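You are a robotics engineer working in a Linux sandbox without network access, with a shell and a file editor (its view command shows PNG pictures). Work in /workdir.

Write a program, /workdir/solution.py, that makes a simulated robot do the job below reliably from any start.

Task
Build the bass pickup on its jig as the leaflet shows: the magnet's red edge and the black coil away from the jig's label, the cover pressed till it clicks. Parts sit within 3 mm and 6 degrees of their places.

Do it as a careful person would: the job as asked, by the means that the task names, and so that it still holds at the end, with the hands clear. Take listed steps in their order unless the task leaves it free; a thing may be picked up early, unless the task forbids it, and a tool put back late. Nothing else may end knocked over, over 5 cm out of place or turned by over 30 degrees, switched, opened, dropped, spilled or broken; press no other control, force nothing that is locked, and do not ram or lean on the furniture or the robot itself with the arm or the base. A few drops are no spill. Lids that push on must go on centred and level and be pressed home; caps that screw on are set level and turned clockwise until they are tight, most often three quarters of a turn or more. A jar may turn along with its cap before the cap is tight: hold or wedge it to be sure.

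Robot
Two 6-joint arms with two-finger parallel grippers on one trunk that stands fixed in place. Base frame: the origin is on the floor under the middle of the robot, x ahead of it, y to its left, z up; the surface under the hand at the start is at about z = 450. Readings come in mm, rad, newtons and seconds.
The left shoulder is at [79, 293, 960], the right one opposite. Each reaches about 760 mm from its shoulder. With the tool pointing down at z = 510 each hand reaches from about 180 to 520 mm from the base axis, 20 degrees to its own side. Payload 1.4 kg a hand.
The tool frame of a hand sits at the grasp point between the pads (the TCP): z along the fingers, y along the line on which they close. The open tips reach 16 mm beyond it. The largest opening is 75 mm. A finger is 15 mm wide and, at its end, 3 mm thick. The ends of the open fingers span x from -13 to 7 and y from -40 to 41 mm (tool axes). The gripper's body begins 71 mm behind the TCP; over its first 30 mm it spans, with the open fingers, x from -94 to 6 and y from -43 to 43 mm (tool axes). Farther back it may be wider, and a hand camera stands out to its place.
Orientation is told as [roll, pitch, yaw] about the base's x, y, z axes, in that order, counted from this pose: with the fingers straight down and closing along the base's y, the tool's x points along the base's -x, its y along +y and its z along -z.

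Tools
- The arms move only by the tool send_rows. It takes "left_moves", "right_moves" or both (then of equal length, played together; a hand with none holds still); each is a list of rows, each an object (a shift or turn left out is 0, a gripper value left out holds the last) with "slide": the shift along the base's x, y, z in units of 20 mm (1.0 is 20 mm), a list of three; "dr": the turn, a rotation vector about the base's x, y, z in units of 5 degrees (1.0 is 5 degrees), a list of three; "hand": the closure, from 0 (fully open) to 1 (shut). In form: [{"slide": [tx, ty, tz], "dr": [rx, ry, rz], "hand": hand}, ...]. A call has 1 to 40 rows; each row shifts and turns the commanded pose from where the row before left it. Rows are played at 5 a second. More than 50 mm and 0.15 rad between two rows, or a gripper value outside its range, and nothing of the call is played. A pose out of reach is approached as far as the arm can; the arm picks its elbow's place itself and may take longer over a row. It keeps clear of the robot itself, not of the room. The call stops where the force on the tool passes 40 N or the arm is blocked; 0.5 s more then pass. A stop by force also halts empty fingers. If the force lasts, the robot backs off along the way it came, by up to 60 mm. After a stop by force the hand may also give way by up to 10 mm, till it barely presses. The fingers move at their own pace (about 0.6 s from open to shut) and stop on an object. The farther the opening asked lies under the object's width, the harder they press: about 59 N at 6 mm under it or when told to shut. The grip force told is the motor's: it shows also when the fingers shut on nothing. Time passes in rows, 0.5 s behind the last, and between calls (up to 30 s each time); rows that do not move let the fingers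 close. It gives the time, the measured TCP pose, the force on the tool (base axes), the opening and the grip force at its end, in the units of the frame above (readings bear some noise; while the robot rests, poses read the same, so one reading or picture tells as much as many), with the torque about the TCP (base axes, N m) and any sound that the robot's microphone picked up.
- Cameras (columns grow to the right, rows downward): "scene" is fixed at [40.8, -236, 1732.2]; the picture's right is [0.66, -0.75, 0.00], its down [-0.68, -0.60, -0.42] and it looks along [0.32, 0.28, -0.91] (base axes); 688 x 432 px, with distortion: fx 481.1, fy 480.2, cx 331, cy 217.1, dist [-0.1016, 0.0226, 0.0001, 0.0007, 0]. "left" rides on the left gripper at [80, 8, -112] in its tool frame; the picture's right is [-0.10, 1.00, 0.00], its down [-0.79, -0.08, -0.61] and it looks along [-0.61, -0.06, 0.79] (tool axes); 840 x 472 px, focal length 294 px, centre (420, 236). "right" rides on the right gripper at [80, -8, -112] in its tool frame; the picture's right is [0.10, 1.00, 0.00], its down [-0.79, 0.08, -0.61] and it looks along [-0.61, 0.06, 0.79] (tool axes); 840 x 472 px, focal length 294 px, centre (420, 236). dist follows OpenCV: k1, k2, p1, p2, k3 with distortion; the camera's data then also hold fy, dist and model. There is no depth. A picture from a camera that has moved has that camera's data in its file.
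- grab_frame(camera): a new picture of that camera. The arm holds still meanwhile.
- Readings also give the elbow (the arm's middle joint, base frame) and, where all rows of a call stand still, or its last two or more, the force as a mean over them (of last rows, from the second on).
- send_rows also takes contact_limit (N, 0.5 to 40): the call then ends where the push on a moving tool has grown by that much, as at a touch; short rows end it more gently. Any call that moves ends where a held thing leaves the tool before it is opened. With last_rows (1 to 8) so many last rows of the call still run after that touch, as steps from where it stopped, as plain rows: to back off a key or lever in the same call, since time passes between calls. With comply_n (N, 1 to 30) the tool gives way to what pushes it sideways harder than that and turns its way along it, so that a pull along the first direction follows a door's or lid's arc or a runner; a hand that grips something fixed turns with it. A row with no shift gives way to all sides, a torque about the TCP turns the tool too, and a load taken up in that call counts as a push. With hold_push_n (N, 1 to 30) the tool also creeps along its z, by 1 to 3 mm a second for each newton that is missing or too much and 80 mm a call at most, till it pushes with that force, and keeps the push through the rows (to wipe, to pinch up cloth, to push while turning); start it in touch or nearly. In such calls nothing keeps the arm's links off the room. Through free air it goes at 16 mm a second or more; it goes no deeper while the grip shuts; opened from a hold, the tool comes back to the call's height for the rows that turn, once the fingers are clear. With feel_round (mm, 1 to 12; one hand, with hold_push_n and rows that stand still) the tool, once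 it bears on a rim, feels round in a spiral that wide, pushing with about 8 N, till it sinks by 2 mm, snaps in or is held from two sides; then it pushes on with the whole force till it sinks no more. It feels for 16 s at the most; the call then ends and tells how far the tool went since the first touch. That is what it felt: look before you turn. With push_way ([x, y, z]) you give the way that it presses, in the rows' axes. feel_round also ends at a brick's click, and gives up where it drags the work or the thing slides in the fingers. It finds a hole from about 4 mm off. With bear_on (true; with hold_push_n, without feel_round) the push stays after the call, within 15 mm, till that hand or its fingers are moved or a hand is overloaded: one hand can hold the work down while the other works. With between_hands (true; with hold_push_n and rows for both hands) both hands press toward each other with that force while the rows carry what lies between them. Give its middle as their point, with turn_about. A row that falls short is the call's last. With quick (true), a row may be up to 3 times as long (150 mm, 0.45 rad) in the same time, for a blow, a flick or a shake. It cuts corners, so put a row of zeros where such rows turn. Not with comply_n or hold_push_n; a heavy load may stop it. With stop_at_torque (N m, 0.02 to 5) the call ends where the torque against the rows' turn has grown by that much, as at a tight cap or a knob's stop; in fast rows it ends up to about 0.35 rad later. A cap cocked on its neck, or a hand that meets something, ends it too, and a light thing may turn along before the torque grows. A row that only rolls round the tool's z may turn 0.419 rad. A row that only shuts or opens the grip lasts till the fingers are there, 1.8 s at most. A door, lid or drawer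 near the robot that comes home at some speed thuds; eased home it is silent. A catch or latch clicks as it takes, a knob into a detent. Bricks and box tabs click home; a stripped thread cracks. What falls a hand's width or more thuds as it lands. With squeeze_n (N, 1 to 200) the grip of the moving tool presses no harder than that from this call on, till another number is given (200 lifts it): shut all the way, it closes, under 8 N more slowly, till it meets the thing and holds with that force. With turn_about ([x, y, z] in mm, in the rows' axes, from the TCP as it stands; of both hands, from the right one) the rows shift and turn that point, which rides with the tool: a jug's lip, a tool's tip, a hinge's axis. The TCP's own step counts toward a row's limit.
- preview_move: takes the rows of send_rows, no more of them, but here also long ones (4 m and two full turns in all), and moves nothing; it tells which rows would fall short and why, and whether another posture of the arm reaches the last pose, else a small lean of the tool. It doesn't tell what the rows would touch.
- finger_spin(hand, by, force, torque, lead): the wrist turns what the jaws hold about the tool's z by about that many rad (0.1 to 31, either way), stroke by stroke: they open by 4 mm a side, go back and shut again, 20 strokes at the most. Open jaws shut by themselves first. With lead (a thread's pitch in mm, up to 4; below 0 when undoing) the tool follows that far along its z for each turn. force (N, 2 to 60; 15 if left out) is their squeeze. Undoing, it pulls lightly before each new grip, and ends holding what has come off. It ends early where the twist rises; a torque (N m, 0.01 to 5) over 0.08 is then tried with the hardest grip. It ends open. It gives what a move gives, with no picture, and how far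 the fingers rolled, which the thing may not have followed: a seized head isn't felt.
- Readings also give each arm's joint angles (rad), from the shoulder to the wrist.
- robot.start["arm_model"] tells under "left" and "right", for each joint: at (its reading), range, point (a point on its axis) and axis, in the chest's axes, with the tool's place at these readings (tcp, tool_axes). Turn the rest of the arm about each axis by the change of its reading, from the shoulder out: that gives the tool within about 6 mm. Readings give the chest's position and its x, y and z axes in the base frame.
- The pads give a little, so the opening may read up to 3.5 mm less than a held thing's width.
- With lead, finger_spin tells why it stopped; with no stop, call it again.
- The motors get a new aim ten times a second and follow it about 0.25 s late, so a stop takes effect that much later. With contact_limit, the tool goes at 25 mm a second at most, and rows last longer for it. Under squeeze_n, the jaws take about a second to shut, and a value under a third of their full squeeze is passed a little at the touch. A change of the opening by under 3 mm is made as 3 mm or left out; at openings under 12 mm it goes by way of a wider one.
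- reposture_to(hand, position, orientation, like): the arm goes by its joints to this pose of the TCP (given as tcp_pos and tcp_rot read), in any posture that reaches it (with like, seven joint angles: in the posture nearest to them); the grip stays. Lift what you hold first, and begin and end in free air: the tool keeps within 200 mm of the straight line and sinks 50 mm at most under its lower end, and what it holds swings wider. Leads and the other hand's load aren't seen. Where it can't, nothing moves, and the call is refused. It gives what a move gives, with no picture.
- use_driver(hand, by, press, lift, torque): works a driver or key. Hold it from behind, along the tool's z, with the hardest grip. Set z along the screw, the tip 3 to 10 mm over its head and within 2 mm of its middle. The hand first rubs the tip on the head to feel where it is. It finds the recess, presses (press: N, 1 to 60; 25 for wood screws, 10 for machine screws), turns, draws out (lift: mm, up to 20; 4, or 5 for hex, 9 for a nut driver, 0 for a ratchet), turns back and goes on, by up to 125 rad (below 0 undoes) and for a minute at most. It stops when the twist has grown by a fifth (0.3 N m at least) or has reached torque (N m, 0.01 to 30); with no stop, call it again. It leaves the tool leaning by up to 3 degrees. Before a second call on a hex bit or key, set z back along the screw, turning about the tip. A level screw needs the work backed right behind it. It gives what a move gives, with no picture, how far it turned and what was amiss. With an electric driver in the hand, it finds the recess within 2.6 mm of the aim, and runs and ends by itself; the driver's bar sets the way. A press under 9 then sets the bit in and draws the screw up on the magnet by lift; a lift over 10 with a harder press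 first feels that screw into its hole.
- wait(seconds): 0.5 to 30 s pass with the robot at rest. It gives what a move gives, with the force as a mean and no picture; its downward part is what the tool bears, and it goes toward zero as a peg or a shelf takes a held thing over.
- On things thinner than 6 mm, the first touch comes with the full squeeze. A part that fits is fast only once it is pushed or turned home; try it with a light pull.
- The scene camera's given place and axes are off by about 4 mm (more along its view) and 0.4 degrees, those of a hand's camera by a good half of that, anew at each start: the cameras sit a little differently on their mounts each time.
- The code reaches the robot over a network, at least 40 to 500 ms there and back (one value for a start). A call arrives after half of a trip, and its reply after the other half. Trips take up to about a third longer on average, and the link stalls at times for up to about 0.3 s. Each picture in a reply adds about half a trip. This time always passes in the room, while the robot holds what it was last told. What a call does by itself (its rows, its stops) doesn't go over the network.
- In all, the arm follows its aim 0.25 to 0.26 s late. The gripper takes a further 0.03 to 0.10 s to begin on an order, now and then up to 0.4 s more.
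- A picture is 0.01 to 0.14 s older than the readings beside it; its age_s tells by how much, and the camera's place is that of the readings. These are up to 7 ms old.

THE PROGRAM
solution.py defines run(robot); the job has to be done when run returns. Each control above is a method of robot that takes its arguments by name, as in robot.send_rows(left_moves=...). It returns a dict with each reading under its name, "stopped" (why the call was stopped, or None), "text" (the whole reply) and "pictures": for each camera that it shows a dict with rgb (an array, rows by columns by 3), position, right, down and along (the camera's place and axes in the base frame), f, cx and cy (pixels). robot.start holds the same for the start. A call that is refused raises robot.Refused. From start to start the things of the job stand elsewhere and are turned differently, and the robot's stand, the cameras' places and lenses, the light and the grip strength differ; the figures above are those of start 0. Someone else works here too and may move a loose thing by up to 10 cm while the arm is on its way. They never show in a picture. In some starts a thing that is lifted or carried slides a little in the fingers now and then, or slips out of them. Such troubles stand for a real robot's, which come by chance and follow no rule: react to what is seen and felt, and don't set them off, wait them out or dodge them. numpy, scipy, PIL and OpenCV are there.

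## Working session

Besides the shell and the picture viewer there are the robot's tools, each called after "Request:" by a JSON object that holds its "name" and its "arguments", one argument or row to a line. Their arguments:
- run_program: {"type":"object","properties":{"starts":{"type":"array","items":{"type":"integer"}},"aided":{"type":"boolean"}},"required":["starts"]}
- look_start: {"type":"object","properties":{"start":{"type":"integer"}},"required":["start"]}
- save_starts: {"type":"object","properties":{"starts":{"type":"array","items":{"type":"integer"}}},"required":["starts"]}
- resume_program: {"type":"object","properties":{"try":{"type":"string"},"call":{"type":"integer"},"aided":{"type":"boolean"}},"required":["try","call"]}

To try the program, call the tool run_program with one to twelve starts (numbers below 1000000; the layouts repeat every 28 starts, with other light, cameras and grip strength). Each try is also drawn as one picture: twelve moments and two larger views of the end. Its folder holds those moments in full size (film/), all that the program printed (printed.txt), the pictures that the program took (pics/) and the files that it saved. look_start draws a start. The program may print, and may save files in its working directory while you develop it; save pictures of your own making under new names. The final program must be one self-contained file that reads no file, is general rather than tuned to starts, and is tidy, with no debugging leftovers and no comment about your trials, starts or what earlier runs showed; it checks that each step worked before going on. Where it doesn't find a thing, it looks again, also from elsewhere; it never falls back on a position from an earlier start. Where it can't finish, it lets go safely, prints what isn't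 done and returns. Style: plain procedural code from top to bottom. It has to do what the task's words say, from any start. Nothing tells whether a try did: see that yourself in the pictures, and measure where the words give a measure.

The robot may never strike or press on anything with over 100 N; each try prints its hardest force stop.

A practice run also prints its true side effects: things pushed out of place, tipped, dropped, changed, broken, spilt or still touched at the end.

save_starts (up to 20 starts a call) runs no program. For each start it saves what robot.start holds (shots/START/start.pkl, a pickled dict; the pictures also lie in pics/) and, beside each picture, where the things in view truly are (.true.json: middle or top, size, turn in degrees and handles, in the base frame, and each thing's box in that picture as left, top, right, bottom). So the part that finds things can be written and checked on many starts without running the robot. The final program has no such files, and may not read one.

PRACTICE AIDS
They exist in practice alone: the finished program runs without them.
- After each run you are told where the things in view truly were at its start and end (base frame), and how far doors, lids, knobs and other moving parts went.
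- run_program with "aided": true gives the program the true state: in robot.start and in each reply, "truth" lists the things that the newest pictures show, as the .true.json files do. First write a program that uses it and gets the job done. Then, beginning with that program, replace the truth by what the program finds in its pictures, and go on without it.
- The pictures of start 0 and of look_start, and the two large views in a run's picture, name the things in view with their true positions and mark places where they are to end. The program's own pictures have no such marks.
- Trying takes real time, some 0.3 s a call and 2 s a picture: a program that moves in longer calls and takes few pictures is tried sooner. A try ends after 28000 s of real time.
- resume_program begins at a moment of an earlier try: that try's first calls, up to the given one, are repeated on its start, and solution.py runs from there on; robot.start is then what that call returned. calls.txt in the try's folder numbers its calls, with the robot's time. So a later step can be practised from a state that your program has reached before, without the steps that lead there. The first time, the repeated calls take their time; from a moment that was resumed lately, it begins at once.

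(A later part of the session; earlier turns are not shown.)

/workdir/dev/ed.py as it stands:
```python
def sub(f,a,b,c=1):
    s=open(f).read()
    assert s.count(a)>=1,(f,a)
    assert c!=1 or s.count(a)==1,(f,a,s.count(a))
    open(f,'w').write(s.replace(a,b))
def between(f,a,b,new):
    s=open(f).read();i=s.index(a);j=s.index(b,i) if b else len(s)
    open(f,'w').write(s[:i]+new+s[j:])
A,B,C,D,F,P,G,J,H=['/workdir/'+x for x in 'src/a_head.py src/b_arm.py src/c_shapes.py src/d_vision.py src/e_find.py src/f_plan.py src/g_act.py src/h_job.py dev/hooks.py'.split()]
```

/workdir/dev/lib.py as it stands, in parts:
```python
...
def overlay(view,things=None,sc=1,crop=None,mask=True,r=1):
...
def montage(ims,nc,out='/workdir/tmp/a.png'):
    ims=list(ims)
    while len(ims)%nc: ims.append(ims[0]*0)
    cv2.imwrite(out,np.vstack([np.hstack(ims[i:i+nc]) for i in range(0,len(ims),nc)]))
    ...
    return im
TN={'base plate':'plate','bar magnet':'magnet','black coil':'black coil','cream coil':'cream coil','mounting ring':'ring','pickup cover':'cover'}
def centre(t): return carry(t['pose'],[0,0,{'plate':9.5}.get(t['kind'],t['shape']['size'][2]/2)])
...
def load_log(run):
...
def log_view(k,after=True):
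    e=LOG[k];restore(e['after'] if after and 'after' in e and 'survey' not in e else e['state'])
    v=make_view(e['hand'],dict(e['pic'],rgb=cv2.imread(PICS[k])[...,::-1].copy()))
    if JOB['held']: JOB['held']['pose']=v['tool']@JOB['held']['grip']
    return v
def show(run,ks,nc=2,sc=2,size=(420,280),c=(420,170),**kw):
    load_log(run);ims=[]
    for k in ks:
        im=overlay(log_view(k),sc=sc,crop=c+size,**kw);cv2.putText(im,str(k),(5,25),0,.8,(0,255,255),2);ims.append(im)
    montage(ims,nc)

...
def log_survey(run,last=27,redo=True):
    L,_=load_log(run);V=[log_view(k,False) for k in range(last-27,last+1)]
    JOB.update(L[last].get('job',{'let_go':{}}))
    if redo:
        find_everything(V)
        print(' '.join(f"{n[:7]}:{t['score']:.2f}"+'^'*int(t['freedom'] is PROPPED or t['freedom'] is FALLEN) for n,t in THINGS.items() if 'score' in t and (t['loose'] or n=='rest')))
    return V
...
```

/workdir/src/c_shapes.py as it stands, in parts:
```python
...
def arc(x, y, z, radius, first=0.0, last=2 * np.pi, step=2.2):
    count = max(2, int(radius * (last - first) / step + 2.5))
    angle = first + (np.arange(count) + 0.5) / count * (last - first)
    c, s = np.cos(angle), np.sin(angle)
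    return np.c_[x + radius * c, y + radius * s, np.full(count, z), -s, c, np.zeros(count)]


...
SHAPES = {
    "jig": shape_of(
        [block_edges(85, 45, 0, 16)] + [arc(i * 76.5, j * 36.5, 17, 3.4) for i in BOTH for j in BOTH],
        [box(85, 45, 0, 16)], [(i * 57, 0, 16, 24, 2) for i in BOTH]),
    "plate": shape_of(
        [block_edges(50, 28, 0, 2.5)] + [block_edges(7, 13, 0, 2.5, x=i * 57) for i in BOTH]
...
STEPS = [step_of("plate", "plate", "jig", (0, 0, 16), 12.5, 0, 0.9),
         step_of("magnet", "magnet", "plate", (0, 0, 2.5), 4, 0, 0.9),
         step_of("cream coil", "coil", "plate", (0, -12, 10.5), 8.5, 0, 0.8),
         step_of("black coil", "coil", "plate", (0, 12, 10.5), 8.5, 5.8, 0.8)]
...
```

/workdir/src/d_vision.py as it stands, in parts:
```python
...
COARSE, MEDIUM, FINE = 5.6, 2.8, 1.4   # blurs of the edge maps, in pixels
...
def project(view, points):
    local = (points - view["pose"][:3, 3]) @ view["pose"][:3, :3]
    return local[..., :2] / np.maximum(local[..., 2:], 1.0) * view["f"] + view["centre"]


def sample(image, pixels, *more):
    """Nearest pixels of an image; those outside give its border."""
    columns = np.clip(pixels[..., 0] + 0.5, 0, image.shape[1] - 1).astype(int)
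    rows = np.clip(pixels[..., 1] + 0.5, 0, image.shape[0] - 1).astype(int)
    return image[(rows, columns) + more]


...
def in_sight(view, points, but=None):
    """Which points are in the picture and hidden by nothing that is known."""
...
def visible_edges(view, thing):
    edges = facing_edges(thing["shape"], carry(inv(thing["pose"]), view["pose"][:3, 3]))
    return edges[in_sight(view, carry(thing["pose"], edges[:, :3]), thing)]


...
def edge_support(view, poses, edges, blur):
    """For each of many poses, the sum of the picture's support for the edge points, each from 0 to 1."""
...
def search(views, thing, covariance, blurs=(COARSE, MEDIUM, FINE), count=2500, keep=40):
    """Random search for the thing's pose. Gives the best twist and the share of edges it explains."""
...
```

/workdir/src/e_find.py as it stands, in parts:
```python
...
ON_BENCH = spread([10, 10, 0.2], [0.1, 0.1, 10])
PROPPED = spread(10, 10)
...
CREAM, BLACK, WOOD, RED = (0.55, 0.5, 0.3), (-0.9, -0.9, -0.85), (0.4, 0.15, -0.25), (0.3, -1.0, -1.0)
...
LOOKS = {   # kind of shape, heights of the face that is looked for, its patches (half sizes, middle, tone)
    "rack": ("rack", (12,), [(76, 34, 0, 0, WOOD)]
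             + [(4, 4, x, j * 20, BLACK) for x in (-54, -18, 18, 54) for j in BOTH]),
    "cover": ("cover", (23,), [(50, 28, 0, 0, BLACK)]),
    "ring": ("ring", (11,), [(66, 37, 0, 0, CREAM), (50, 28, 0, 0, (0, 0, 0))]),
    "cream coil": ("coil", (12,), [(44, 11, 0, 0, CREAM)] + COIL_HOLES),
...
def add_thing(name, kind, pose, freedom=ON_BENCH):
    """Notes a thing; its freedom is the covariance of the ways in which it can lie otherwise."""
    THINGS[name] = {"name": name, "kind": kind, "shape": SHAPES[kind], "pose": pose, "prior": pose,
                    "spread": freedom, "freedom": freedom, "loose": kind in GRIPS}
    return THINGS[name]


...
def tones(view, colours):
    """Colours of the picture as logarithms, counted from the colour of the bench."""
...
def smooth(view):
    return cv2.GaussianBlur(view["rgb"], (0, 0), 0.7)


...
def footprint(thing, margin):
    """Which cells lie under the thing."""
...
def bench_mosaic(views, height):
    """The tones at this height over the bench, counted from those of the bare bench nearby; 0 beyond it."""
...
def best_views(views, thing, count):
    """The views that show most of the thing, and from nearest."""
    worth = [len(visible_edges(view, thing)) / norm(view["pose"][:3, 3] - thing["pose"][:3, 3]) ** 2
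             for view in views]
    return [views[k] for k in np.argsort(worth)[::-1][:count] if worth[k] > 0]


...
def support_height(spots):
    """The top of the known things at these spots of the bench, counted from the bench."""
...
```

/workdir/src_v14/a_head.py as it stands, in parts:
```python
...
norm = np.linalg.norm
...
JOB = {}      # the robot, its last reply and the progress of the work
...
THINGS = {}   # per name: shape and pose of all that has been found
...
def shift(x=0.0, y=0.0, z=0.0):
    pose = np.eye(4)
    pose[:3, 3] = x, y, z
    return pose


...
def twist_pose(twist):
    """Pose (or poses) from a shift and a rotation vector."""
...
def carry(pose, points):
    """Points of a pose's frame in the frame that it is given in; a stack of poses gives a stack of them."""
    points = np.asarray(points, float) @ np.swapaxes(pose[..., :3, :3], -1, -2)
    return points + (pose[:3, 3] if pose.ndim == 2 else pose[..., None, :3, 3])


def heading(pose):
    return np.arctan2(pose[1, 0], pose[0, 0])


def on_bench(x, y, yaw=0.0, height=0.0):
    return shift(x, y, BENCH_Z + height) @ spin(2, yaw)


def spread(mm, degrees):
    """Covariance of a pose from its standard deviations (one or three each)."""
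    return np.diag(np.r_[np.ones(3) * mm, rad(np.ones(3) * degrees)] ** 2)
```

```bash
cd /workdir && grep -n "PLAN pole 8" -A62 runs/032_start49/out.txt | cut -c1-220; cat > tmp/t1.py <<'E'
exec(open('/workdir/dev/lib.py').read())
show('032_start49',[151,152,194,195,196,197],nc=2,sc=2)
E
python tmp/t1.py
```

```text
213:  870 PLAN pole 8 FALLEN right 8.11 (263,-37) yaw1 lean-25 tip [ 0.  0. 14.] skew 0.00 open 28
214-  875   look#152 dtool [ 0.  -0.   0.7] score 0.18 moved [-0.1 -0.6 -0.5  1.8  0.7  0. ]
215-  881   look#153 dtool [ 0.4  0.  -0.2] score 0.16 moved [-0.   0.3  0.1 -0.4  1.6 -0. ] | 0 miss 1.0 high 1.0 tilt 2.1
216-  885   look#154 dtool [-0.2 -0.3 -0. ] score 0.17 moved [ 0.1  0.6  0.4 -1.   1.4  0. ] | 0 miss 1.3 high 2.9 tilt 1.7
217-  897   dip False 1.88 [ 0.   -0.24 -0.12] [1.4, 1.5, 0.6]
218-  897   look#155 dtool [-0.   0.2 -0.1] score 0.18 moved [-0.2 -0.  -0.1  0.4  1.5  0. ] | 1 miss 1.2 high 3.0 tilt 2.8
219-  910   dip False 2.00 [-0.4   0.49  0.23] [0.5, 1.0, 1.7]
220-  910   look#156 dtool [-0.5 -0.5  0. ] score 0.17 moved [-0.1 -0.2 -0.1  0.6  1.9  0. ] | 2 miss 1.3 high 3.4 tilt 4.6
221-  913   look#157 dtool [ 0.2  0.4 -0. ] score 0.15 moved [-0.1  1.   0.4 -0.8  1.2  0. ] | 3 miss 1.3 high 4.3 tilt 1.4
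222-  927   dip False 3.28 [-0.09  0.49  0.08] [3.3, 2.8, 1.7]
223-  927  pick False open 27.30 off 
224- 1063 SURVEY#185 True rest:0.77 cover:0.81 ring:0.83 pole 1:0.32^
225- 1063  built plate:0.06 magnet:0.00 coil:0.00 coil:0.00 pole:0.01 pole:0.06 pole:0.02 pole:0.01 pole:0.00 pole:0.00 pole:0.01
226- 1099 PLAN pole 1 FALLEN left 3.99 (351,81) yaw-93 lean41 tip [ 0.  0. 14.] skew 0.00 open 28
227- 1105   look#186 dtool [ 0.1 -0.4  0.1] score 0.67 moved [ 0.4 -2.8 -0.1 -3.5  2.5  0. ]
228- 1110   look#187 dtool [ 0.5 -0.3 -0.4] score 0.59 moved [ 0.7  0.5 -0.1 -0.9 -1.9  0. ] | 0 miss 2.6 high 0.5 tilt 2.1
229- 1114   look#188 dtool [-0.5  0.2  0.6] score 0.64 moved [-1.5  2.3 -0.1  1.  -2.5  0. ] | 0 miss 6.3 high 1.5 tilt 3.0
230- 1116   look#189 dtool [0.4 0.  0. ] score 0.74 moved [ 0.   0.2 -0.4  3.4  2.8 -0. ] | 1 miss 2.9 high 0.8 tilt 1.9
231- 1118   look#190 dtool [-0.2 -0.1  0. ] score 0.63 moved [ 1.3 -2.3 -0.1 -4.6 -1.5  0. ] | 2 miss 1.6 high -0.0 tilt 2.0
232- 1121   look#191 dtool [ 0.2  0.4 -0.2] score 0.49 moved [ 0.6  0.3  0.1  0.7 -1.2  0. ] | 3 miss 0.9 high 0.3 tilt 2.8
233- 1127  pick True open 7.90 off [ 1.2  0.   0.1  0.  -2.8  0. ]
234- 1127   look#192 dtool [-0.2 -0.4 -0.1] held 0.75 [ 0.1 -0.   0.2  0.   0.3  0. ]
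235- 1127  to ('cream coil', True, '(446,-70) yaw-150 lean-27')
236- 1134   look#193 dtool [-0.2  0.1 -0.2] held 0.84 [ 0.  -0.   0.1  0.   0.3 -0. ]
237- 1137   look#194 dtool [-0.4  0.1 -0. ] held 0.93 [-0.  -0.  -0.1  0.   0.1 -0. ] | 0 miss 2.1 high 0.6 tilt 0.8
238- 1139   look#195 dtool [-0.5  0.4  0. ] held 0.77 [ 0.  -0.  -0.   0.   0.4  0. ] | 1 miss 0.4 high 2.3 tilt 1.0
239- 1155   dip True 7.79 [-0.86  0.82 -8.38] [-2.7, 3.5, -0.5]
240- 1158   look#196 dtool [ 0.4 -0.5 -0.2] held 0.90 [ 0.  -0.  -0.   0.   0.3 -0. ]
241- 1158   enter True [-1.8  1.2 18.3  0.3  0.6  0.1] [-1.9, 1.7, 3.8]
242- 1163  place True
243- 1163   look#197 dtool [ 0.5 -0.1  0.4] score 0.85 moved [ 0.   0.1 -0.1 -0.3  0.1 -0. ]
244- 1163  SEATED pole in hole 4 of the cream coil True [ 0.2 -0.  -0.  -0.3  0.1 -0. ]
245- 1174 PLAN cover  right 1.84 (329,-156) yaw12 lean5 tip [-10.   0.   7.] skew 0.00 open 74
246- 1178   look#198 dtool [ 0.8 -0.1  0.1] score 0.83 moved [ 0.1 -0.3 -0.   0.   0.   0.1]
247- 1182   look#199 dtool [ 0.2 -0.5 -0.2] score 0.86 moved [-0.3 -0.   0.  -0.   0.  -0.1] | 0 miss 0.9 high 1.6 tilt 0.3
248- 1187   look#200 dtool [ 0.5 -0.1 -0. ] score 0.87 moved [-0.1 -0.2  0.   0.   0.   0. ] | 0 miss 0.8 high 0.5 tilt 0.1
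249- 1193  pick True open 55.70 off [1.  0.  0.4 0.  0.1 0. ]
250- 1193   look#201 dtool [-0.5  0.3  0.2] held 0.80 [-0.   0.   0.2 -0.  -0.1  0.2]
251- 1193  to ('plate', True, '(466,-47) yaw90 lean5')
252- 1199   look#202 dtool [-0.2  0.1 -0.2] held 0.72 [ 0.  -0.   0.   0.  -0.   0.3]
253- 1202   look#203 dtool [-1.   0.9 -0.1] held 0.73 [ 0.  -0.  -0.   0.   0.1  0.2] | 0 miss 1.9 high 1.3 tilt 0.5
254- 1204   look#204 dtool [ 0.5 -0.2  0.1] held 0.74 [ 0.  -0.  -0.1 -0.  -0.1  0.2] | 1 miss 0.7 high 1.6 tilt 0.6
255- 1215   dip True 7.06 [-3.4  -2.16 -8.25] [0.9, -0.1, -0.1]
256- 1218   look#205 dtool [ 0.3 -0.3 -0.3] held 0.69 [ 0.1 -0.  -0.1  0.   0.1  0.2]
257- 1218   enter True [-0.1  0.9  8.6  0.1  0.4 -0. ] [-0.9, 0.3, 3.6]
258- 1224  place True
259- 1224   look#206 dtool [ 0.8 -0.2  0.6] score 0.79 moved [ 0.3 -0.2  1.5  0.4  0.1  0.2]
260- 1224  SEATED cover False [ 0.3 -0.3  1.5  0.4  0.1  0.2]
261- 1230   look#207 dtool [ 0.   0.1 -0.3]
262- 1233   look#208 dtool [0.1 0.5 0.1] score 0.79 moved [ 0.1 -0.1 -0.1 -0.1 -0.3 -0. ] | 0 miss 1.3 high -0.8 tilt 0.4
263- 1251   dip False 10.00 [-1.53 -0.51 -4.34] [1.3, 1.4, 2.7]
264- 1262   >> heard: snap
265- 1266   press True [-0.34 -0.49 -1.24] (466,-35) yaw30 lean10 4N:-0.2 10N:-0.9 12N:-1.1 16N:-1.5 17N:-1.6 20N:-2.6 21N:-2.8 24N:-4.4 28N:-5.0 3N:-1.2
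266- 1271   look#209 dtool [-0.1 -1.6  0.1] score 0.81 moved [-0.2  0.1 -1.5 -0.2 -0.1  0.1]
267- 1271  SEATED cover True [ 0.3 -0.2 -0.1 -0.  -0.4  0.2]
268- 1271 PLAN ring  right 6.94 (524,-87) yaw91 lean15 tip [-22.  33.   7.] skew 0.00 open 16
269- 1279   look#210 dtool [ 0.2 -0.2 -0.4] score 0.86 moved [-0.7 -0.2  0.   0.   0.  -0.1]
270- 1284   look#211 dtool [ 0.1 -0.2 -0.1] score 0.89 moved [ 0.2 -0.2  0.   0.   0.   0.1] | 0 miss 2.2 high 1.0 tilt 0.2
271- 1286   look#212 dtool [ 0.5 -0.2  0.2] score 0.88 moved [-0.  0.  0.  0.  0. -0.] | 1 miss 0.6 high 1.0 tilt 0.7
272- 1290   look#213 dtool [ 0.2  0.1 -0.5] score 0.87 moved [-1.3 -0.4  0.   0.  -0.  -0.1] | 0 miss 1.6 high 0.8 tilt 0.3
273- 1292   look#214 dtool [-0.1  0.1  0.5] score 0.86 moved [ 1.3  0.3 -0.   0.   0.   0.2] | 1 miss 0.6 high 1.2 tilt 0.8
274- 1299  pick True open 7.00 off [ 0.7  0.   1.1  0.  -0.4  0. ]
275- 1299   look#215 dtool [ 0.1  0.5 -0.2] held 0.81 [ 0.1 -0.   0.3 -0.3  0.1  0.3]
```

View /workdir/tmp/a.png

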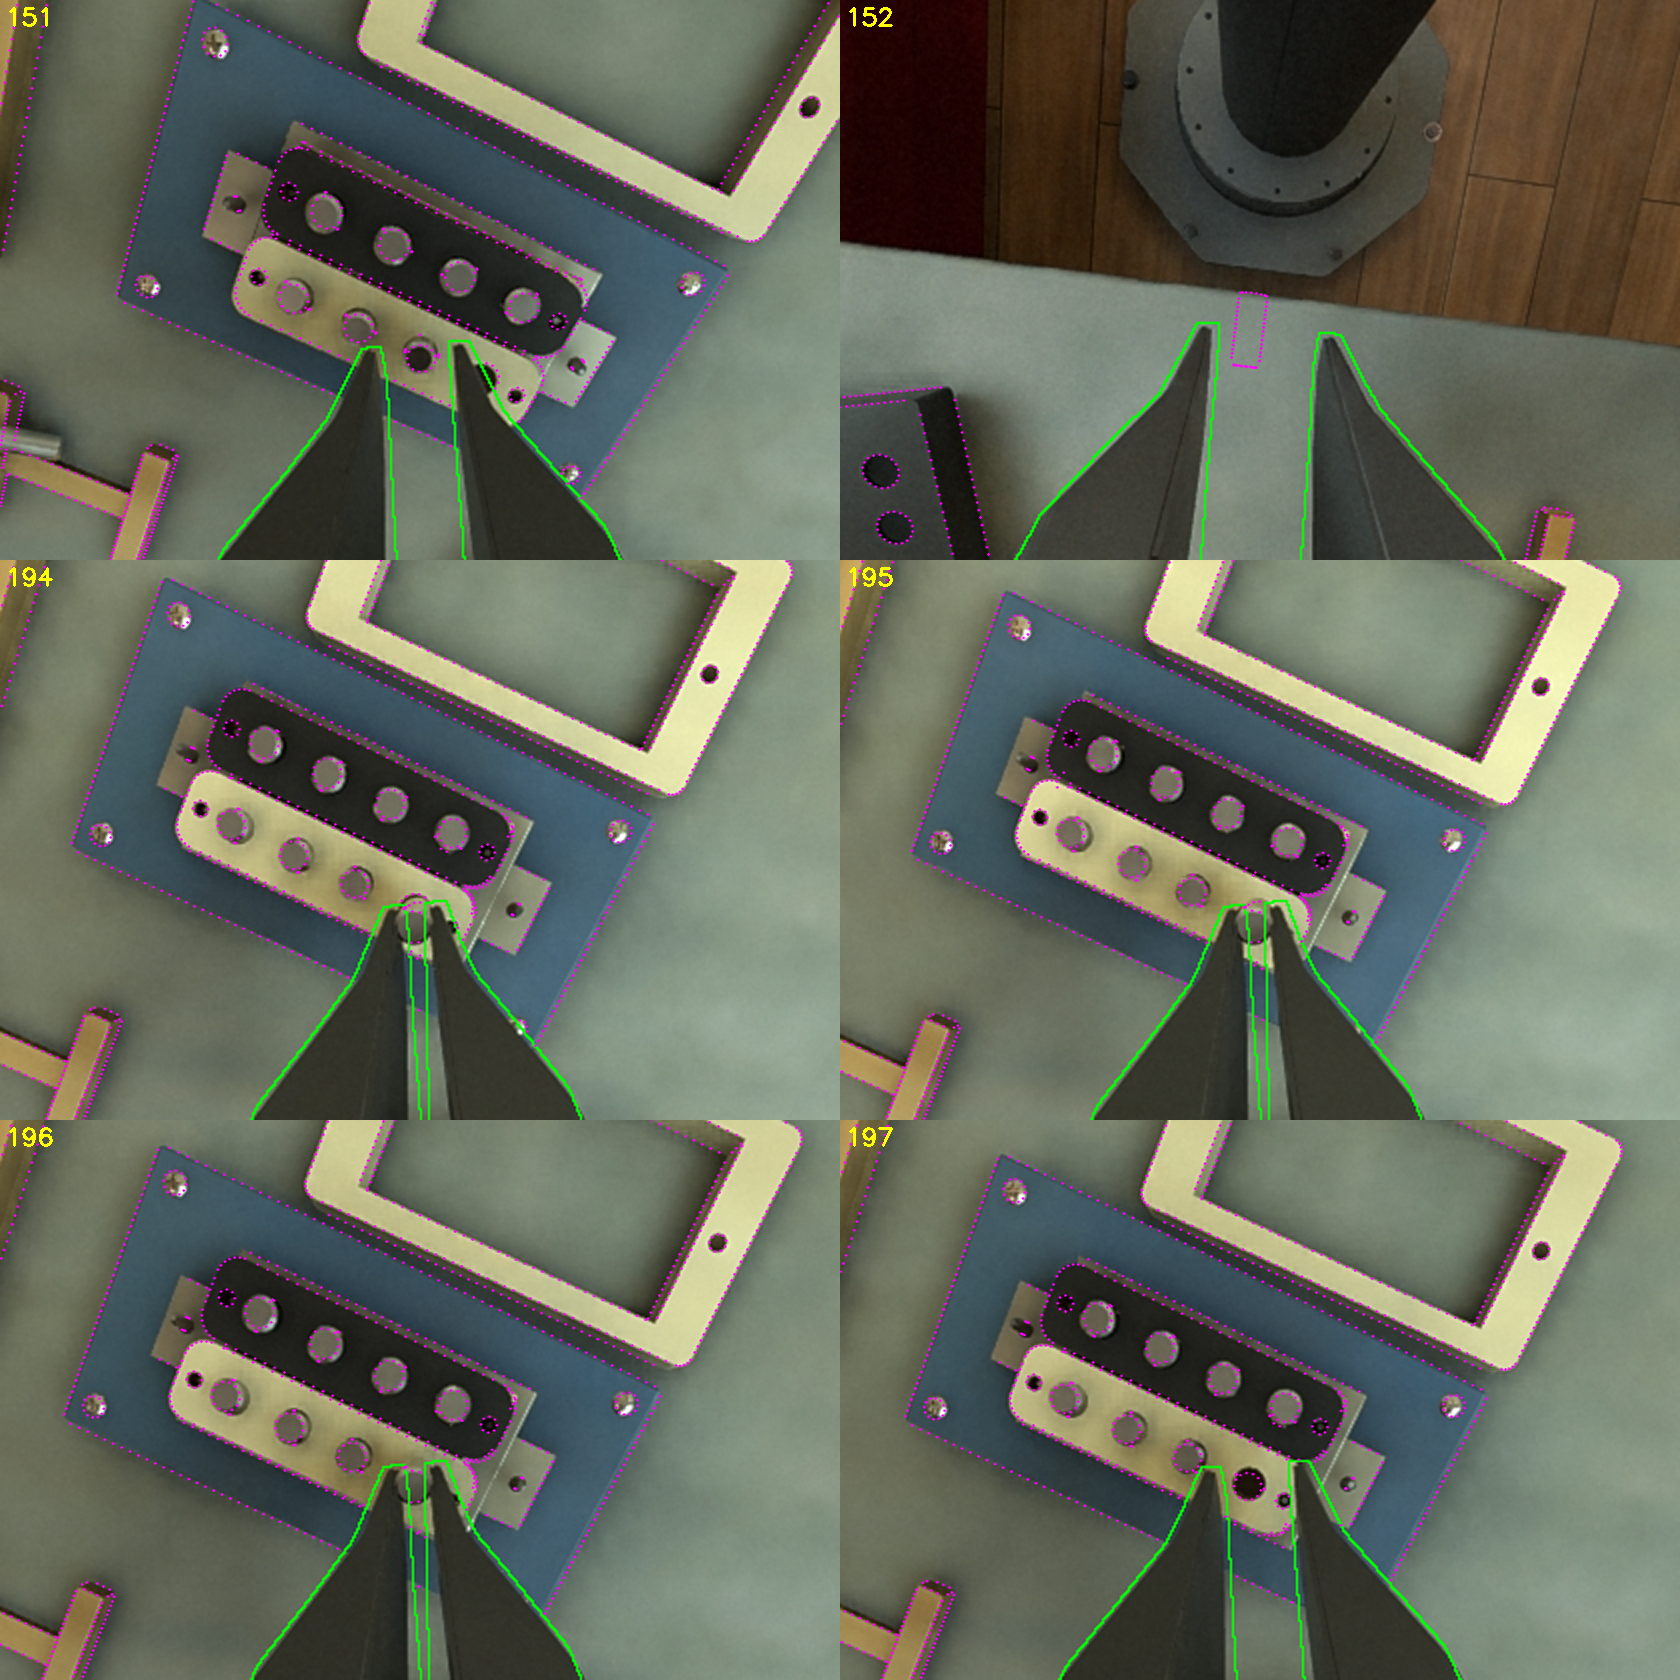

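```bash
cd /workdir && cat > tmp/t1.py <<'E'
exec(open('/workdir/dev/lib.py').read())
load_log('032_start37');ims=[]
for k in (168,197,255):
    v=log_view(k)
    ims+= [overlay(v,sc=2,crop=(420,170,420,280)),overlay(v,[],sc=2,crop=(420,170,420,280),mask=False)]
montage(ims,2)
E
python tmp/t1.py
grep -h "enter True" runs/03[12]_start*/out.txt | wc -l
cat > tmp/t2.py <<'E'
import glob,re,collections
import numpy as np
H=collections.defaultdict(list)
for f in sorted(glob.glob('/workdir/runs/03[012]_start*/out.txt')):
    name=None
    L=open(f).read().split('\n')
    for i,l in enumerate(L):
        m=re.match(r'\s*\d+ PLAN (\w+)( coil)?',l)
        if m: name=m.group(1)
        m=re.match(r'\s*\d+\s+enter (True|False) \[(.*?)\]',l)
        if m:
            v=np.array(m.group(2).split(),float)
            nxt=[x for x in L[i+1:i+5] if 'SEATED' in x]
            H[name].append((m.group(1)=='True',v[2],np.hypot(*v[:2]),bool(nxt and ' True [' in nxt[0])))
for n,h in H.items():
    print(n,len(h))
    print('  True :',' '.join(f'{z:.1f}'+('' if s else '!') for t,z,o,s in sorted(h,key=lambda x:x[1]) if t)[-330:])
    print('  False:',' '.join(f'{z:.1f}' for t,z,o,s in sorted(h,key=lambda x:x[1]) if not t))
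E
python tmp/t2.py
```

```text
265
plate 29
  True : 0.4 0.4 0.5 0.5 0.5 0.6 0.6 0.6 0.7 0.7 0.7 0.7 0.7 0.8 0.8 0.9 0.9 0.9 1.0 1.0 1.0 1.0 1.1 1.1 1.3 1.6 1.6 1.9
  False: 12.5
magnet 31
  True : -0.5 -0.4 -0.1 -0.0 0.0 0.1 0.2 0.2 0.2 0.2 0.3 0.3 0.4 0.4 0.4 0.5 0.6 0.7 0.7 0.8 0.9 0.9 0.9 0.9 1.0 1.2 1.3 2.2
  False: 3.8 4.0 4.1
cream 29
  True : 0.2 0.5 0.5 0.6 0.6 0.6 0.7 0.7 0.7 0.8 0.8 0.8 0.9 1.0 1.0 1.0 1.0 1.0 1.0 1.1 1.1 1.1 1.2 1.2 1.3 1.3 1.6 1.8
  False: 9.1
black 36
  True : 0.3 4.2 4.4 4.7 4.9 5.0 5.0 5.0 5.2 5.3 5.3 5.4 5.5 5.6 5.6 5.8 5.8 5.8 5.8 6.0 6.1 6.2 6.4 6.6! 6.6 6.7 6.8 6.8 7.0
  False: 7.4 9.6 9.7 9.9 9.9 9.9 10.0
pole 352
  True :  11.4 11.4 11.4 11.5 11.5 11.5 11.5 11.5 11.6 11.6 11.6 11.6 11.6 11.6 11.7 11.7 11.7 11.7 11.7 11.7 11.7 11.7 11.8 11.9 11.9 11.9 12.0 12.0 12.0 12.0 12.1 12.1 12.1 12.1 12.1 12.2 12.2 12.2 12.2 12.3 12.3 12.3 12.3 12.3 12.4 12.4 12.4 12.5 12.5 12.5 12.5 12.6 12.6 12.7 12.8 12.8 12.8 13.2 13.2 13.3 13.3 13.8 14.0 14.0 14.6 18.3
  False: 12.1 14.0 18.6 18.8 18.9 19.0 19.1 19.1 19.2 19.2 19.2 19.3 19.3 19.3 19.3 19.4 19.4 19.4 19.4 19.4 19.4 19.4 19.5 19.5 19.5 19.5 19.5 19.6 19.6 19.6 19.6 19.6 19.6 19.7 19.7 19.7 19.7 19.7 19.7 19.7 19.8 19.8 19.8 19.8 19.8 19.8 19.8 19.8 19.8 19.8 19.8 19.8 19.8 19.8 19.9 19.9 19.9 19.9 19.9 20.0 20.0 20.0 20.0 20.0 20.0 20.1 20.1 20.1 20.1 20.1 20.1 20.1 20.1 20.1 20.2 20.2 20.2 20.2 20.2 20.2 20.2 20.3 20.3 20.3 20.3 20.3 20.3 20.3 20.4 20.4 20.4 20.4 20.4 20.4 20.4 20.4 20.4 20.4 20.4 20.5 20.5 20.5 20.5 20.5 20.6 20.6 20.6 20.7 20.7 20.9 21.0 21.2 21.4 21.4 21.5 21.5 21.6 21.6 21.6 21.7 21.7 21.9 22.2 22.5 22.8 23.0 23.4 23.8 24.0 24.1 24.4 24.5 24.9 25.1 25.2 25.4 25.5 25.6 26.2
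cover 34
  True : 1.6! 2.0! 2.1! 2.3! 2.3! 2.6! 2.8! 3.0! 3.1! 3.1! 3.3! 3.4! 8.5! 8.5! 8.6! 8.6! 8.7! 8.8! 8.8! 8.8! 8.8! 8.9! 9.0! 9.0!
  False: 20.1 20.2 21.2 22.0 23.6 24.5 24.6 25.0 25.0 25.0
ring 40
  True : 15.7 16.7 17.0 17.1 17.4 17.5 17.8 17.8 17.9 18.0 18.0 18.1 18.4 18.4 19.0 19.1 19.3 19.5 19.6 19.7 20.1 20.4 20.9
  False: 21.7 23.3 23.6 23.7 24.0 24.0 24.1 24.1 24.1 24.2 24.2 24.3 24.5 24.6 24.6 24.7 24.7
```

View /workdir/tmp/a.png

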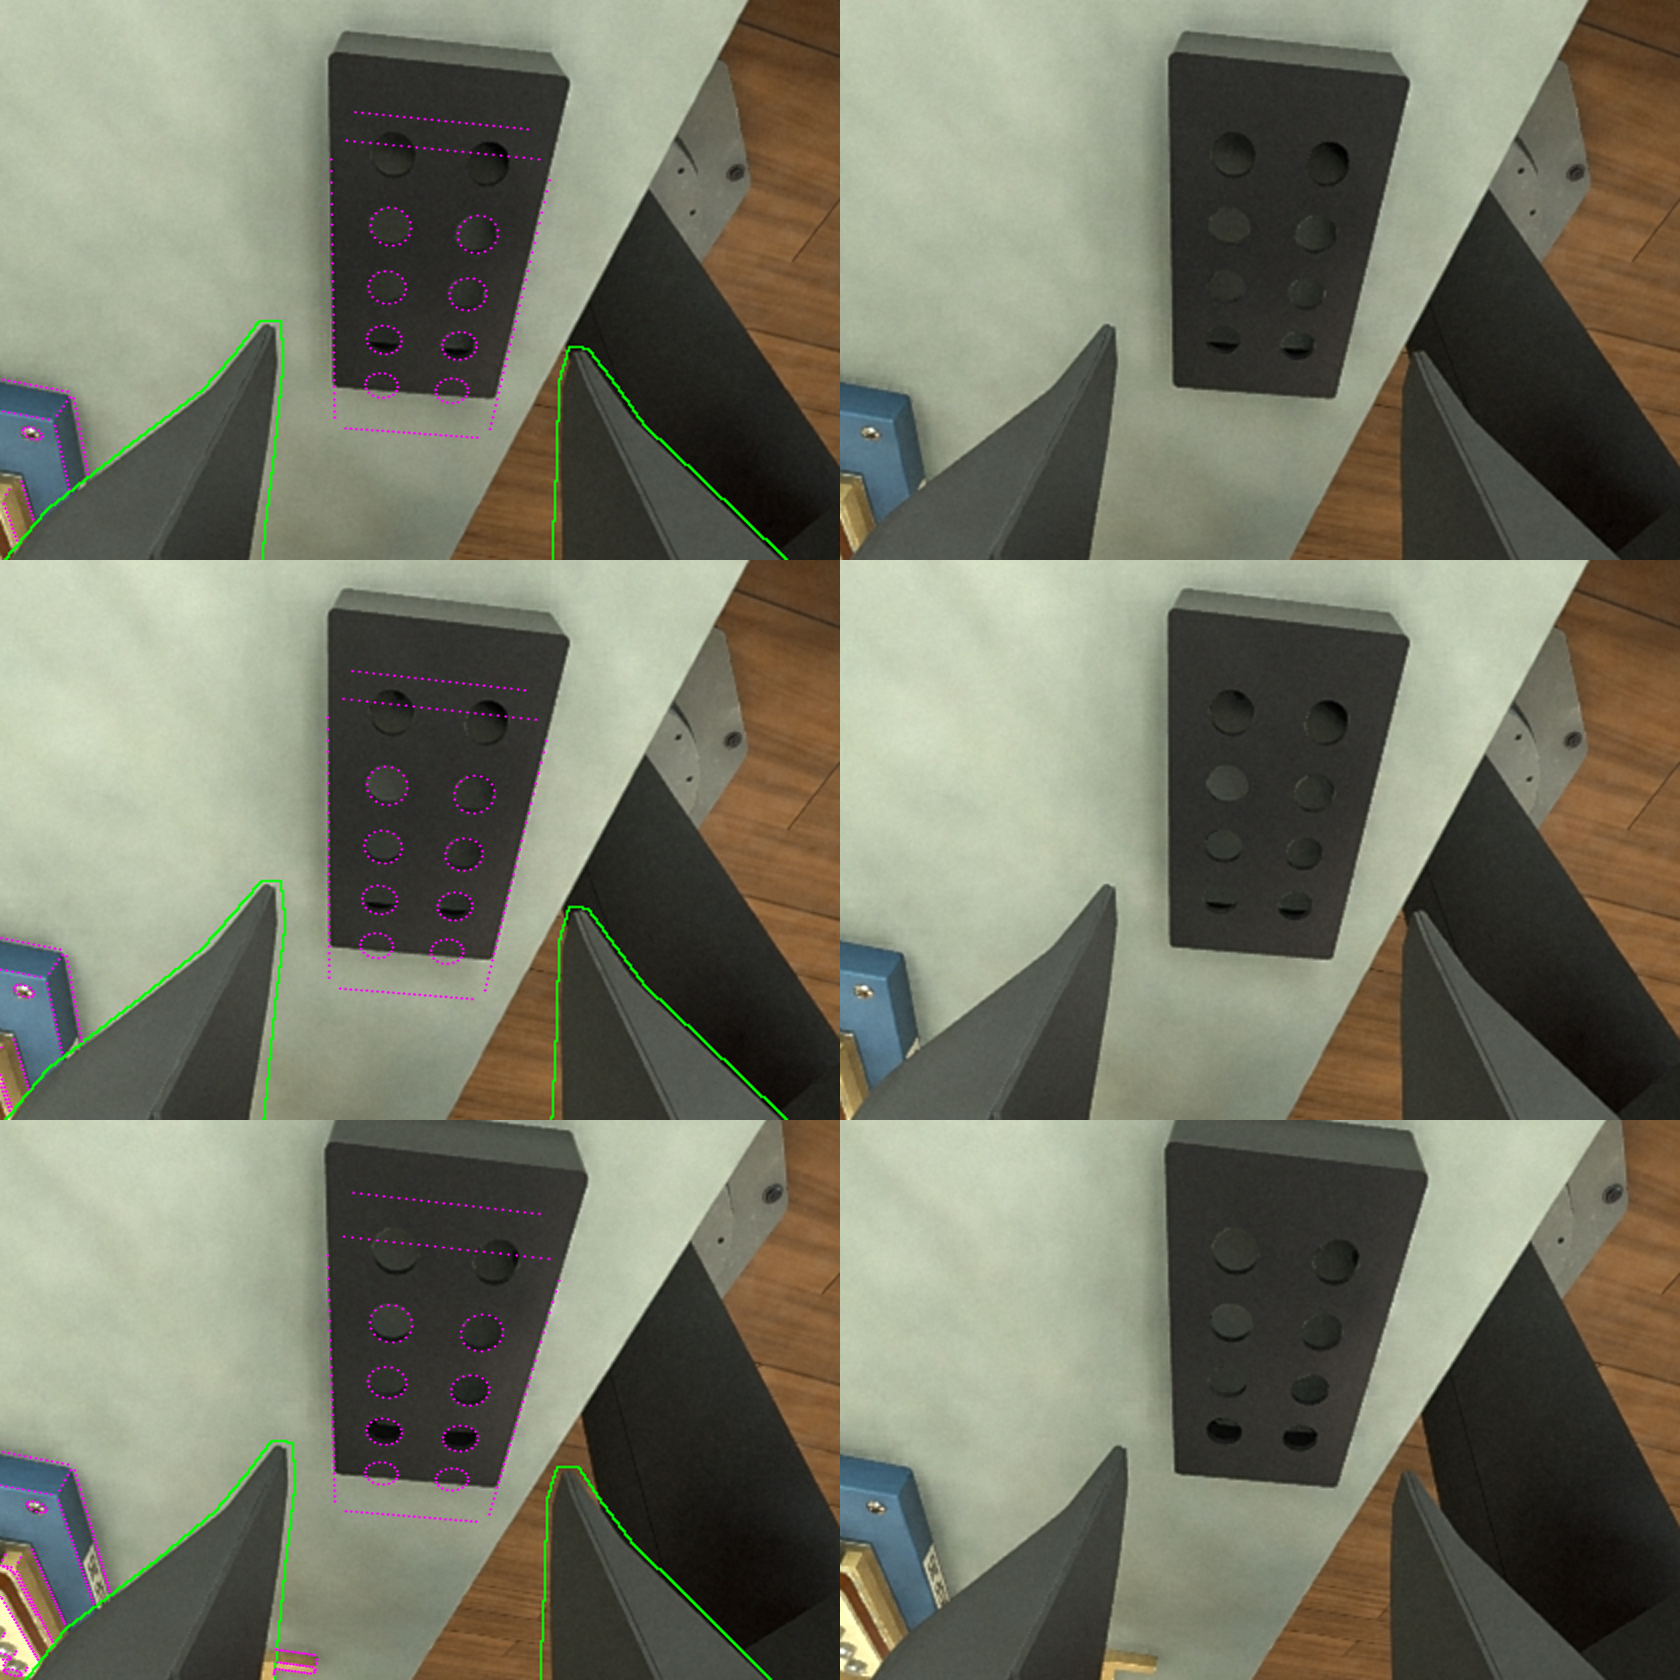

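```bash
cd /workdir && cat > tmp/t1.py <<'E'
exec(open('/workdir/dev/lib.py').read())
_lp=likely_places
def likely_places(m,p):
    r=_lp(m,p)
    if p is LOOKS['cover'][2]:
        print([np.round(x,2) for x in sorted(r,reverse=True)[:5]])
        im=cv2.resize(np.clip(np.exp(m)*135-10,0,255).astype(np.uint8)[...,::-1],None,fx=2.5,fy=2.5)[::-1,::-1]
        cv2.imwrite('/workdir/tmp/a.png',im)
    return r
_fp=fit_part
def fit_part(name,*a):
    r=_fp(name,*a)
    if name=='cover':
        for f in r: print(np.round(f[:2],2),f[3][:3,3],np.degrees(heading(f[3])).round())
    return r
V=log_survey('032_start37',196)
E
python tmp/t1.py; grep SURVEY runs/032_start37/out.txt
```

```text
[array([   0.85,  310.  , -208.  ,    1.75]), array([   0.84,  310.  , -192.  ,    1.66]), array([  0.47, 468.  ,  70.  ,   0.  ]), array([  0.43, 390.  , 362.  ,   2.18]), array([  0.43, 536.  , 400.  ,   0.  ])]
[0.93 0.51] [ 309.57 -204.48  740.06] 100.0
[0.87 0.5 ] [ 309.42 -204.3   739.96] 101.0
[0.87 0.45] [ 309.64 -204.17  740.09] 101.0
rest:0.77 cover:0.51 ring:0.85
  143 SURVEY#27 True cover:0.47 ring:0.82 cream c:0.65 black c:0.72 magnet:0.88 plate:0.77^ rest:0.77 pole 1:0.57 pole 2:0.56 pole 3:0.50 pole 4:0.48 pole 5:0.47 pole 6:0.45 pole 7:0.41 pole 8:0.40
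 1182 SURVEY#196 True rest:0.77 cover:0.50 ring:0.84
 1351 SURVEY#225 True rest:0.77 cover:0.50 ring:0.85
 1522 SURVEY#254 True rest:0.77 cover:0.46 ring:0.83
```

View /workdir/tmp/a.png

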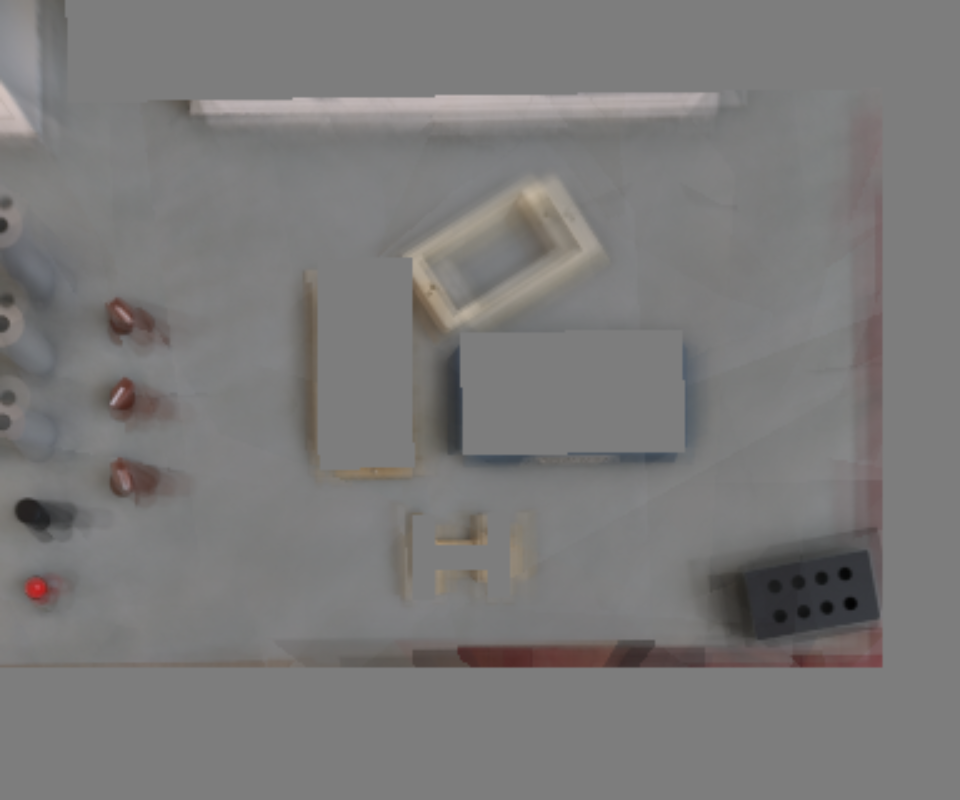

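```bash
cd /workdir && cat > tmp/e1.py <<'E'
exec(open('/workdir/dev/ed.py').read())
between(F,"def fit_part(name","def find_red_edge",'''def fit_guess(views, kind, bonus, pose, freedom, scope):
    """Fits a large thing by its edges near a guessed pose. The rank is the share of them seen, plus the bonus."""
    part = {"shape": SHAPES[kind], "pose": pose}
    twist, score = search(best_views(views, part, 5), part, scope, (MEDIUM, FINE), 1200)
    return {"rank": score + bonus, "score": score, "kind": kind, "bonus": bonus, "pose": pose @ twist_pose(twist),
            "freedom": freedom, "scope": scope}


def fit_part(name, views, kind, heights, patches):
    """Looks for a large thing by its colours and where it was let go, and gives the fits that its edges bear out."""
    taken = np.any([footprint(thing, 3) for thing in THINGS.values() if thing["kind"] != "pole"], axis=0)
    places = [place + (height - heights[0],) for height in heights
              for place in likely_places(bench_mosaic(views, height) * ~taken[..., None], patches)]
    guesses = []
    for match, x, y, turn, lift in sorted(places, reverse=True)[:4]:
        if match > max(places)[0] - 0.15:
            guesses.append((0.5 * match, on_bench(x, y, turn), ON_BENCH, spread([3, 3, 0.2], [0.1, 0.1, 3])))
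            guesses.append((0.5 * match - 0.06, on_bench(x, y, turn, lift), PROPPED, spread([3, 3, 4], [4, 4, 3])))
    if name in JOB["let_go"]:
        pose = JOB["let_go"][name]
        floor = support_height(carry(pose, SHAPES[kind]["edges"][:, :3]))
        for height in {floor.max(), floor.mean()}:
            part = {"shape": SHAPES[kind], "pose": on_bench(*pose[:2, 3], heading(pose), height)}
            twist, _ = search(best_views(views, part, 5), part, spread([12, 12, 5], [12, 9, 12]), count=20000)
            guesses.append((0.25, part["pose"] @ twist_pose(twist), PROPPED, spread([3, 3, 1.5], 3)))
    fits = [fit_guess(views, kind, *guess) for guess in guesses]
    for fit in sorted(fits, key=lambda fit: -fit["rank"])[:2]:   # a row of holes also fits when it is shifted
        fits += [fit_guess(views, kind, fit["bonus"] - 0.02, fit["pose"] @ shift(along), fit["freedom"], fit["scope"])
                 for along in (-19, -9, 9, 19)]
    return [fit for fit in fits if fit["score"] > 0.45]


def find_part(name, views):
    """Notes a large thing if it is found. One that has been handled may have come to stand on its edge."""
    fits = fit_part(name, views, *LOOKS[name])
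    kind = LOOKS[name][0] + " on edge"
    if name in JOB["let_go"] and kind in SHAPES:
        half_x, half_y, top = SHAPES[kind]["size"]
        fits += fit_part(name, views, kind, (top,), [(half_x, half_y, 0, 0, BLACK)])
    if fits:
        best = max(fits, key=lambda fit: fit["rank"])
        add_thing(name, best["kind"], best["pose"], best["freedom"])["score"] = best["score"]


''')
E
python tmp/e1.py
cat > tmp/t1.py <<'E'
exec(open('/workdir/dev/lib.py').read())
for k in (196,254):
    t=time.time();V=log_survey('032_start37',k);print(THINGS['cover']['pose'][:3,3],time.time()-t)
E
python tmp/t1.py &
cat > tmp/t3.py <<'E'
exec(open('/workdir/dev/lib.py').read())
cv2.setNumThreads(1)
R=[]
for run in sorted(glob.glob('/workdir/runs/03[12]_start*')):
    run=os.path.basename(run);L,_=load_log(run)
    for k,e in enumerate(L):
        if 'after' not in e or 'survey' in e or 'sought' not in e: continue
        T=e['after'][0]
        if 'black coil' not in T or T['black coil']['loose'] or ('cover' in T and T['cover']['pose'][2,3]>750): continue
        if k%2 and not (e['sought'] and T[e['sought']]['freedom'] is not None and T[e['sought']]['pose'][2,3]>755): continue
        v=log_view(k);sm=smooth(v)
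        for s in STEPS[4:12]:
            pose=THINGS[s['on']]['pose']@shift(*s['at']);top=carry(pose,[0,0,25.])
            me=[t for t in THINGS.values() if t['kind']=='pole' and norm((t['pose']-pose)[:2,3])<6]
            if me and me[0] is JOB['held']: continue
            if run=='032_start49' and s is STEPS[11] and me: continue
            pts=carry(pose,np.r_[[[0,0,25.]],arc(0,0,25,2.2)[:,:3]])
            if not in_sight(v,carry(pose,arc(0,0,25.5,4)[:,:3]),me[0] if me else None).all(): continue
            eye=v['pose'][:3,3]-top;ang=np.degrees(np.arccos(eye[2]/norm(eye)))
            c=tones(v,sample(sm,project(v,pts)))
            p=me[0] if me else {'shape':SHAPES['pole'],'pose':pose}
            ed=visible_edges(v,p);sc=edge_support(v,pose[None],ed,FINE)[0]/max(len(ed),1)
            R.append((run,k,s['on'][0]=='b',bool(me),ang,norm(eye),np.median(c,0),sc))
pickle.dump(R,open('/workdir/tmp/holes.pkl','wb'))
E
time python tmp/t3.py; wait
```

```text
rest:0.77 cover:0.77 ring:0.85
[ 313.19 -222.93  739.91] 37.552364349365234
rest:0.77 cover:0.76 ring:0.83
[ 313.26 -222.63  740.03] 34.54248857498169
real	3m34.401s
user	4m25.421s
sys	0m15.614s
```

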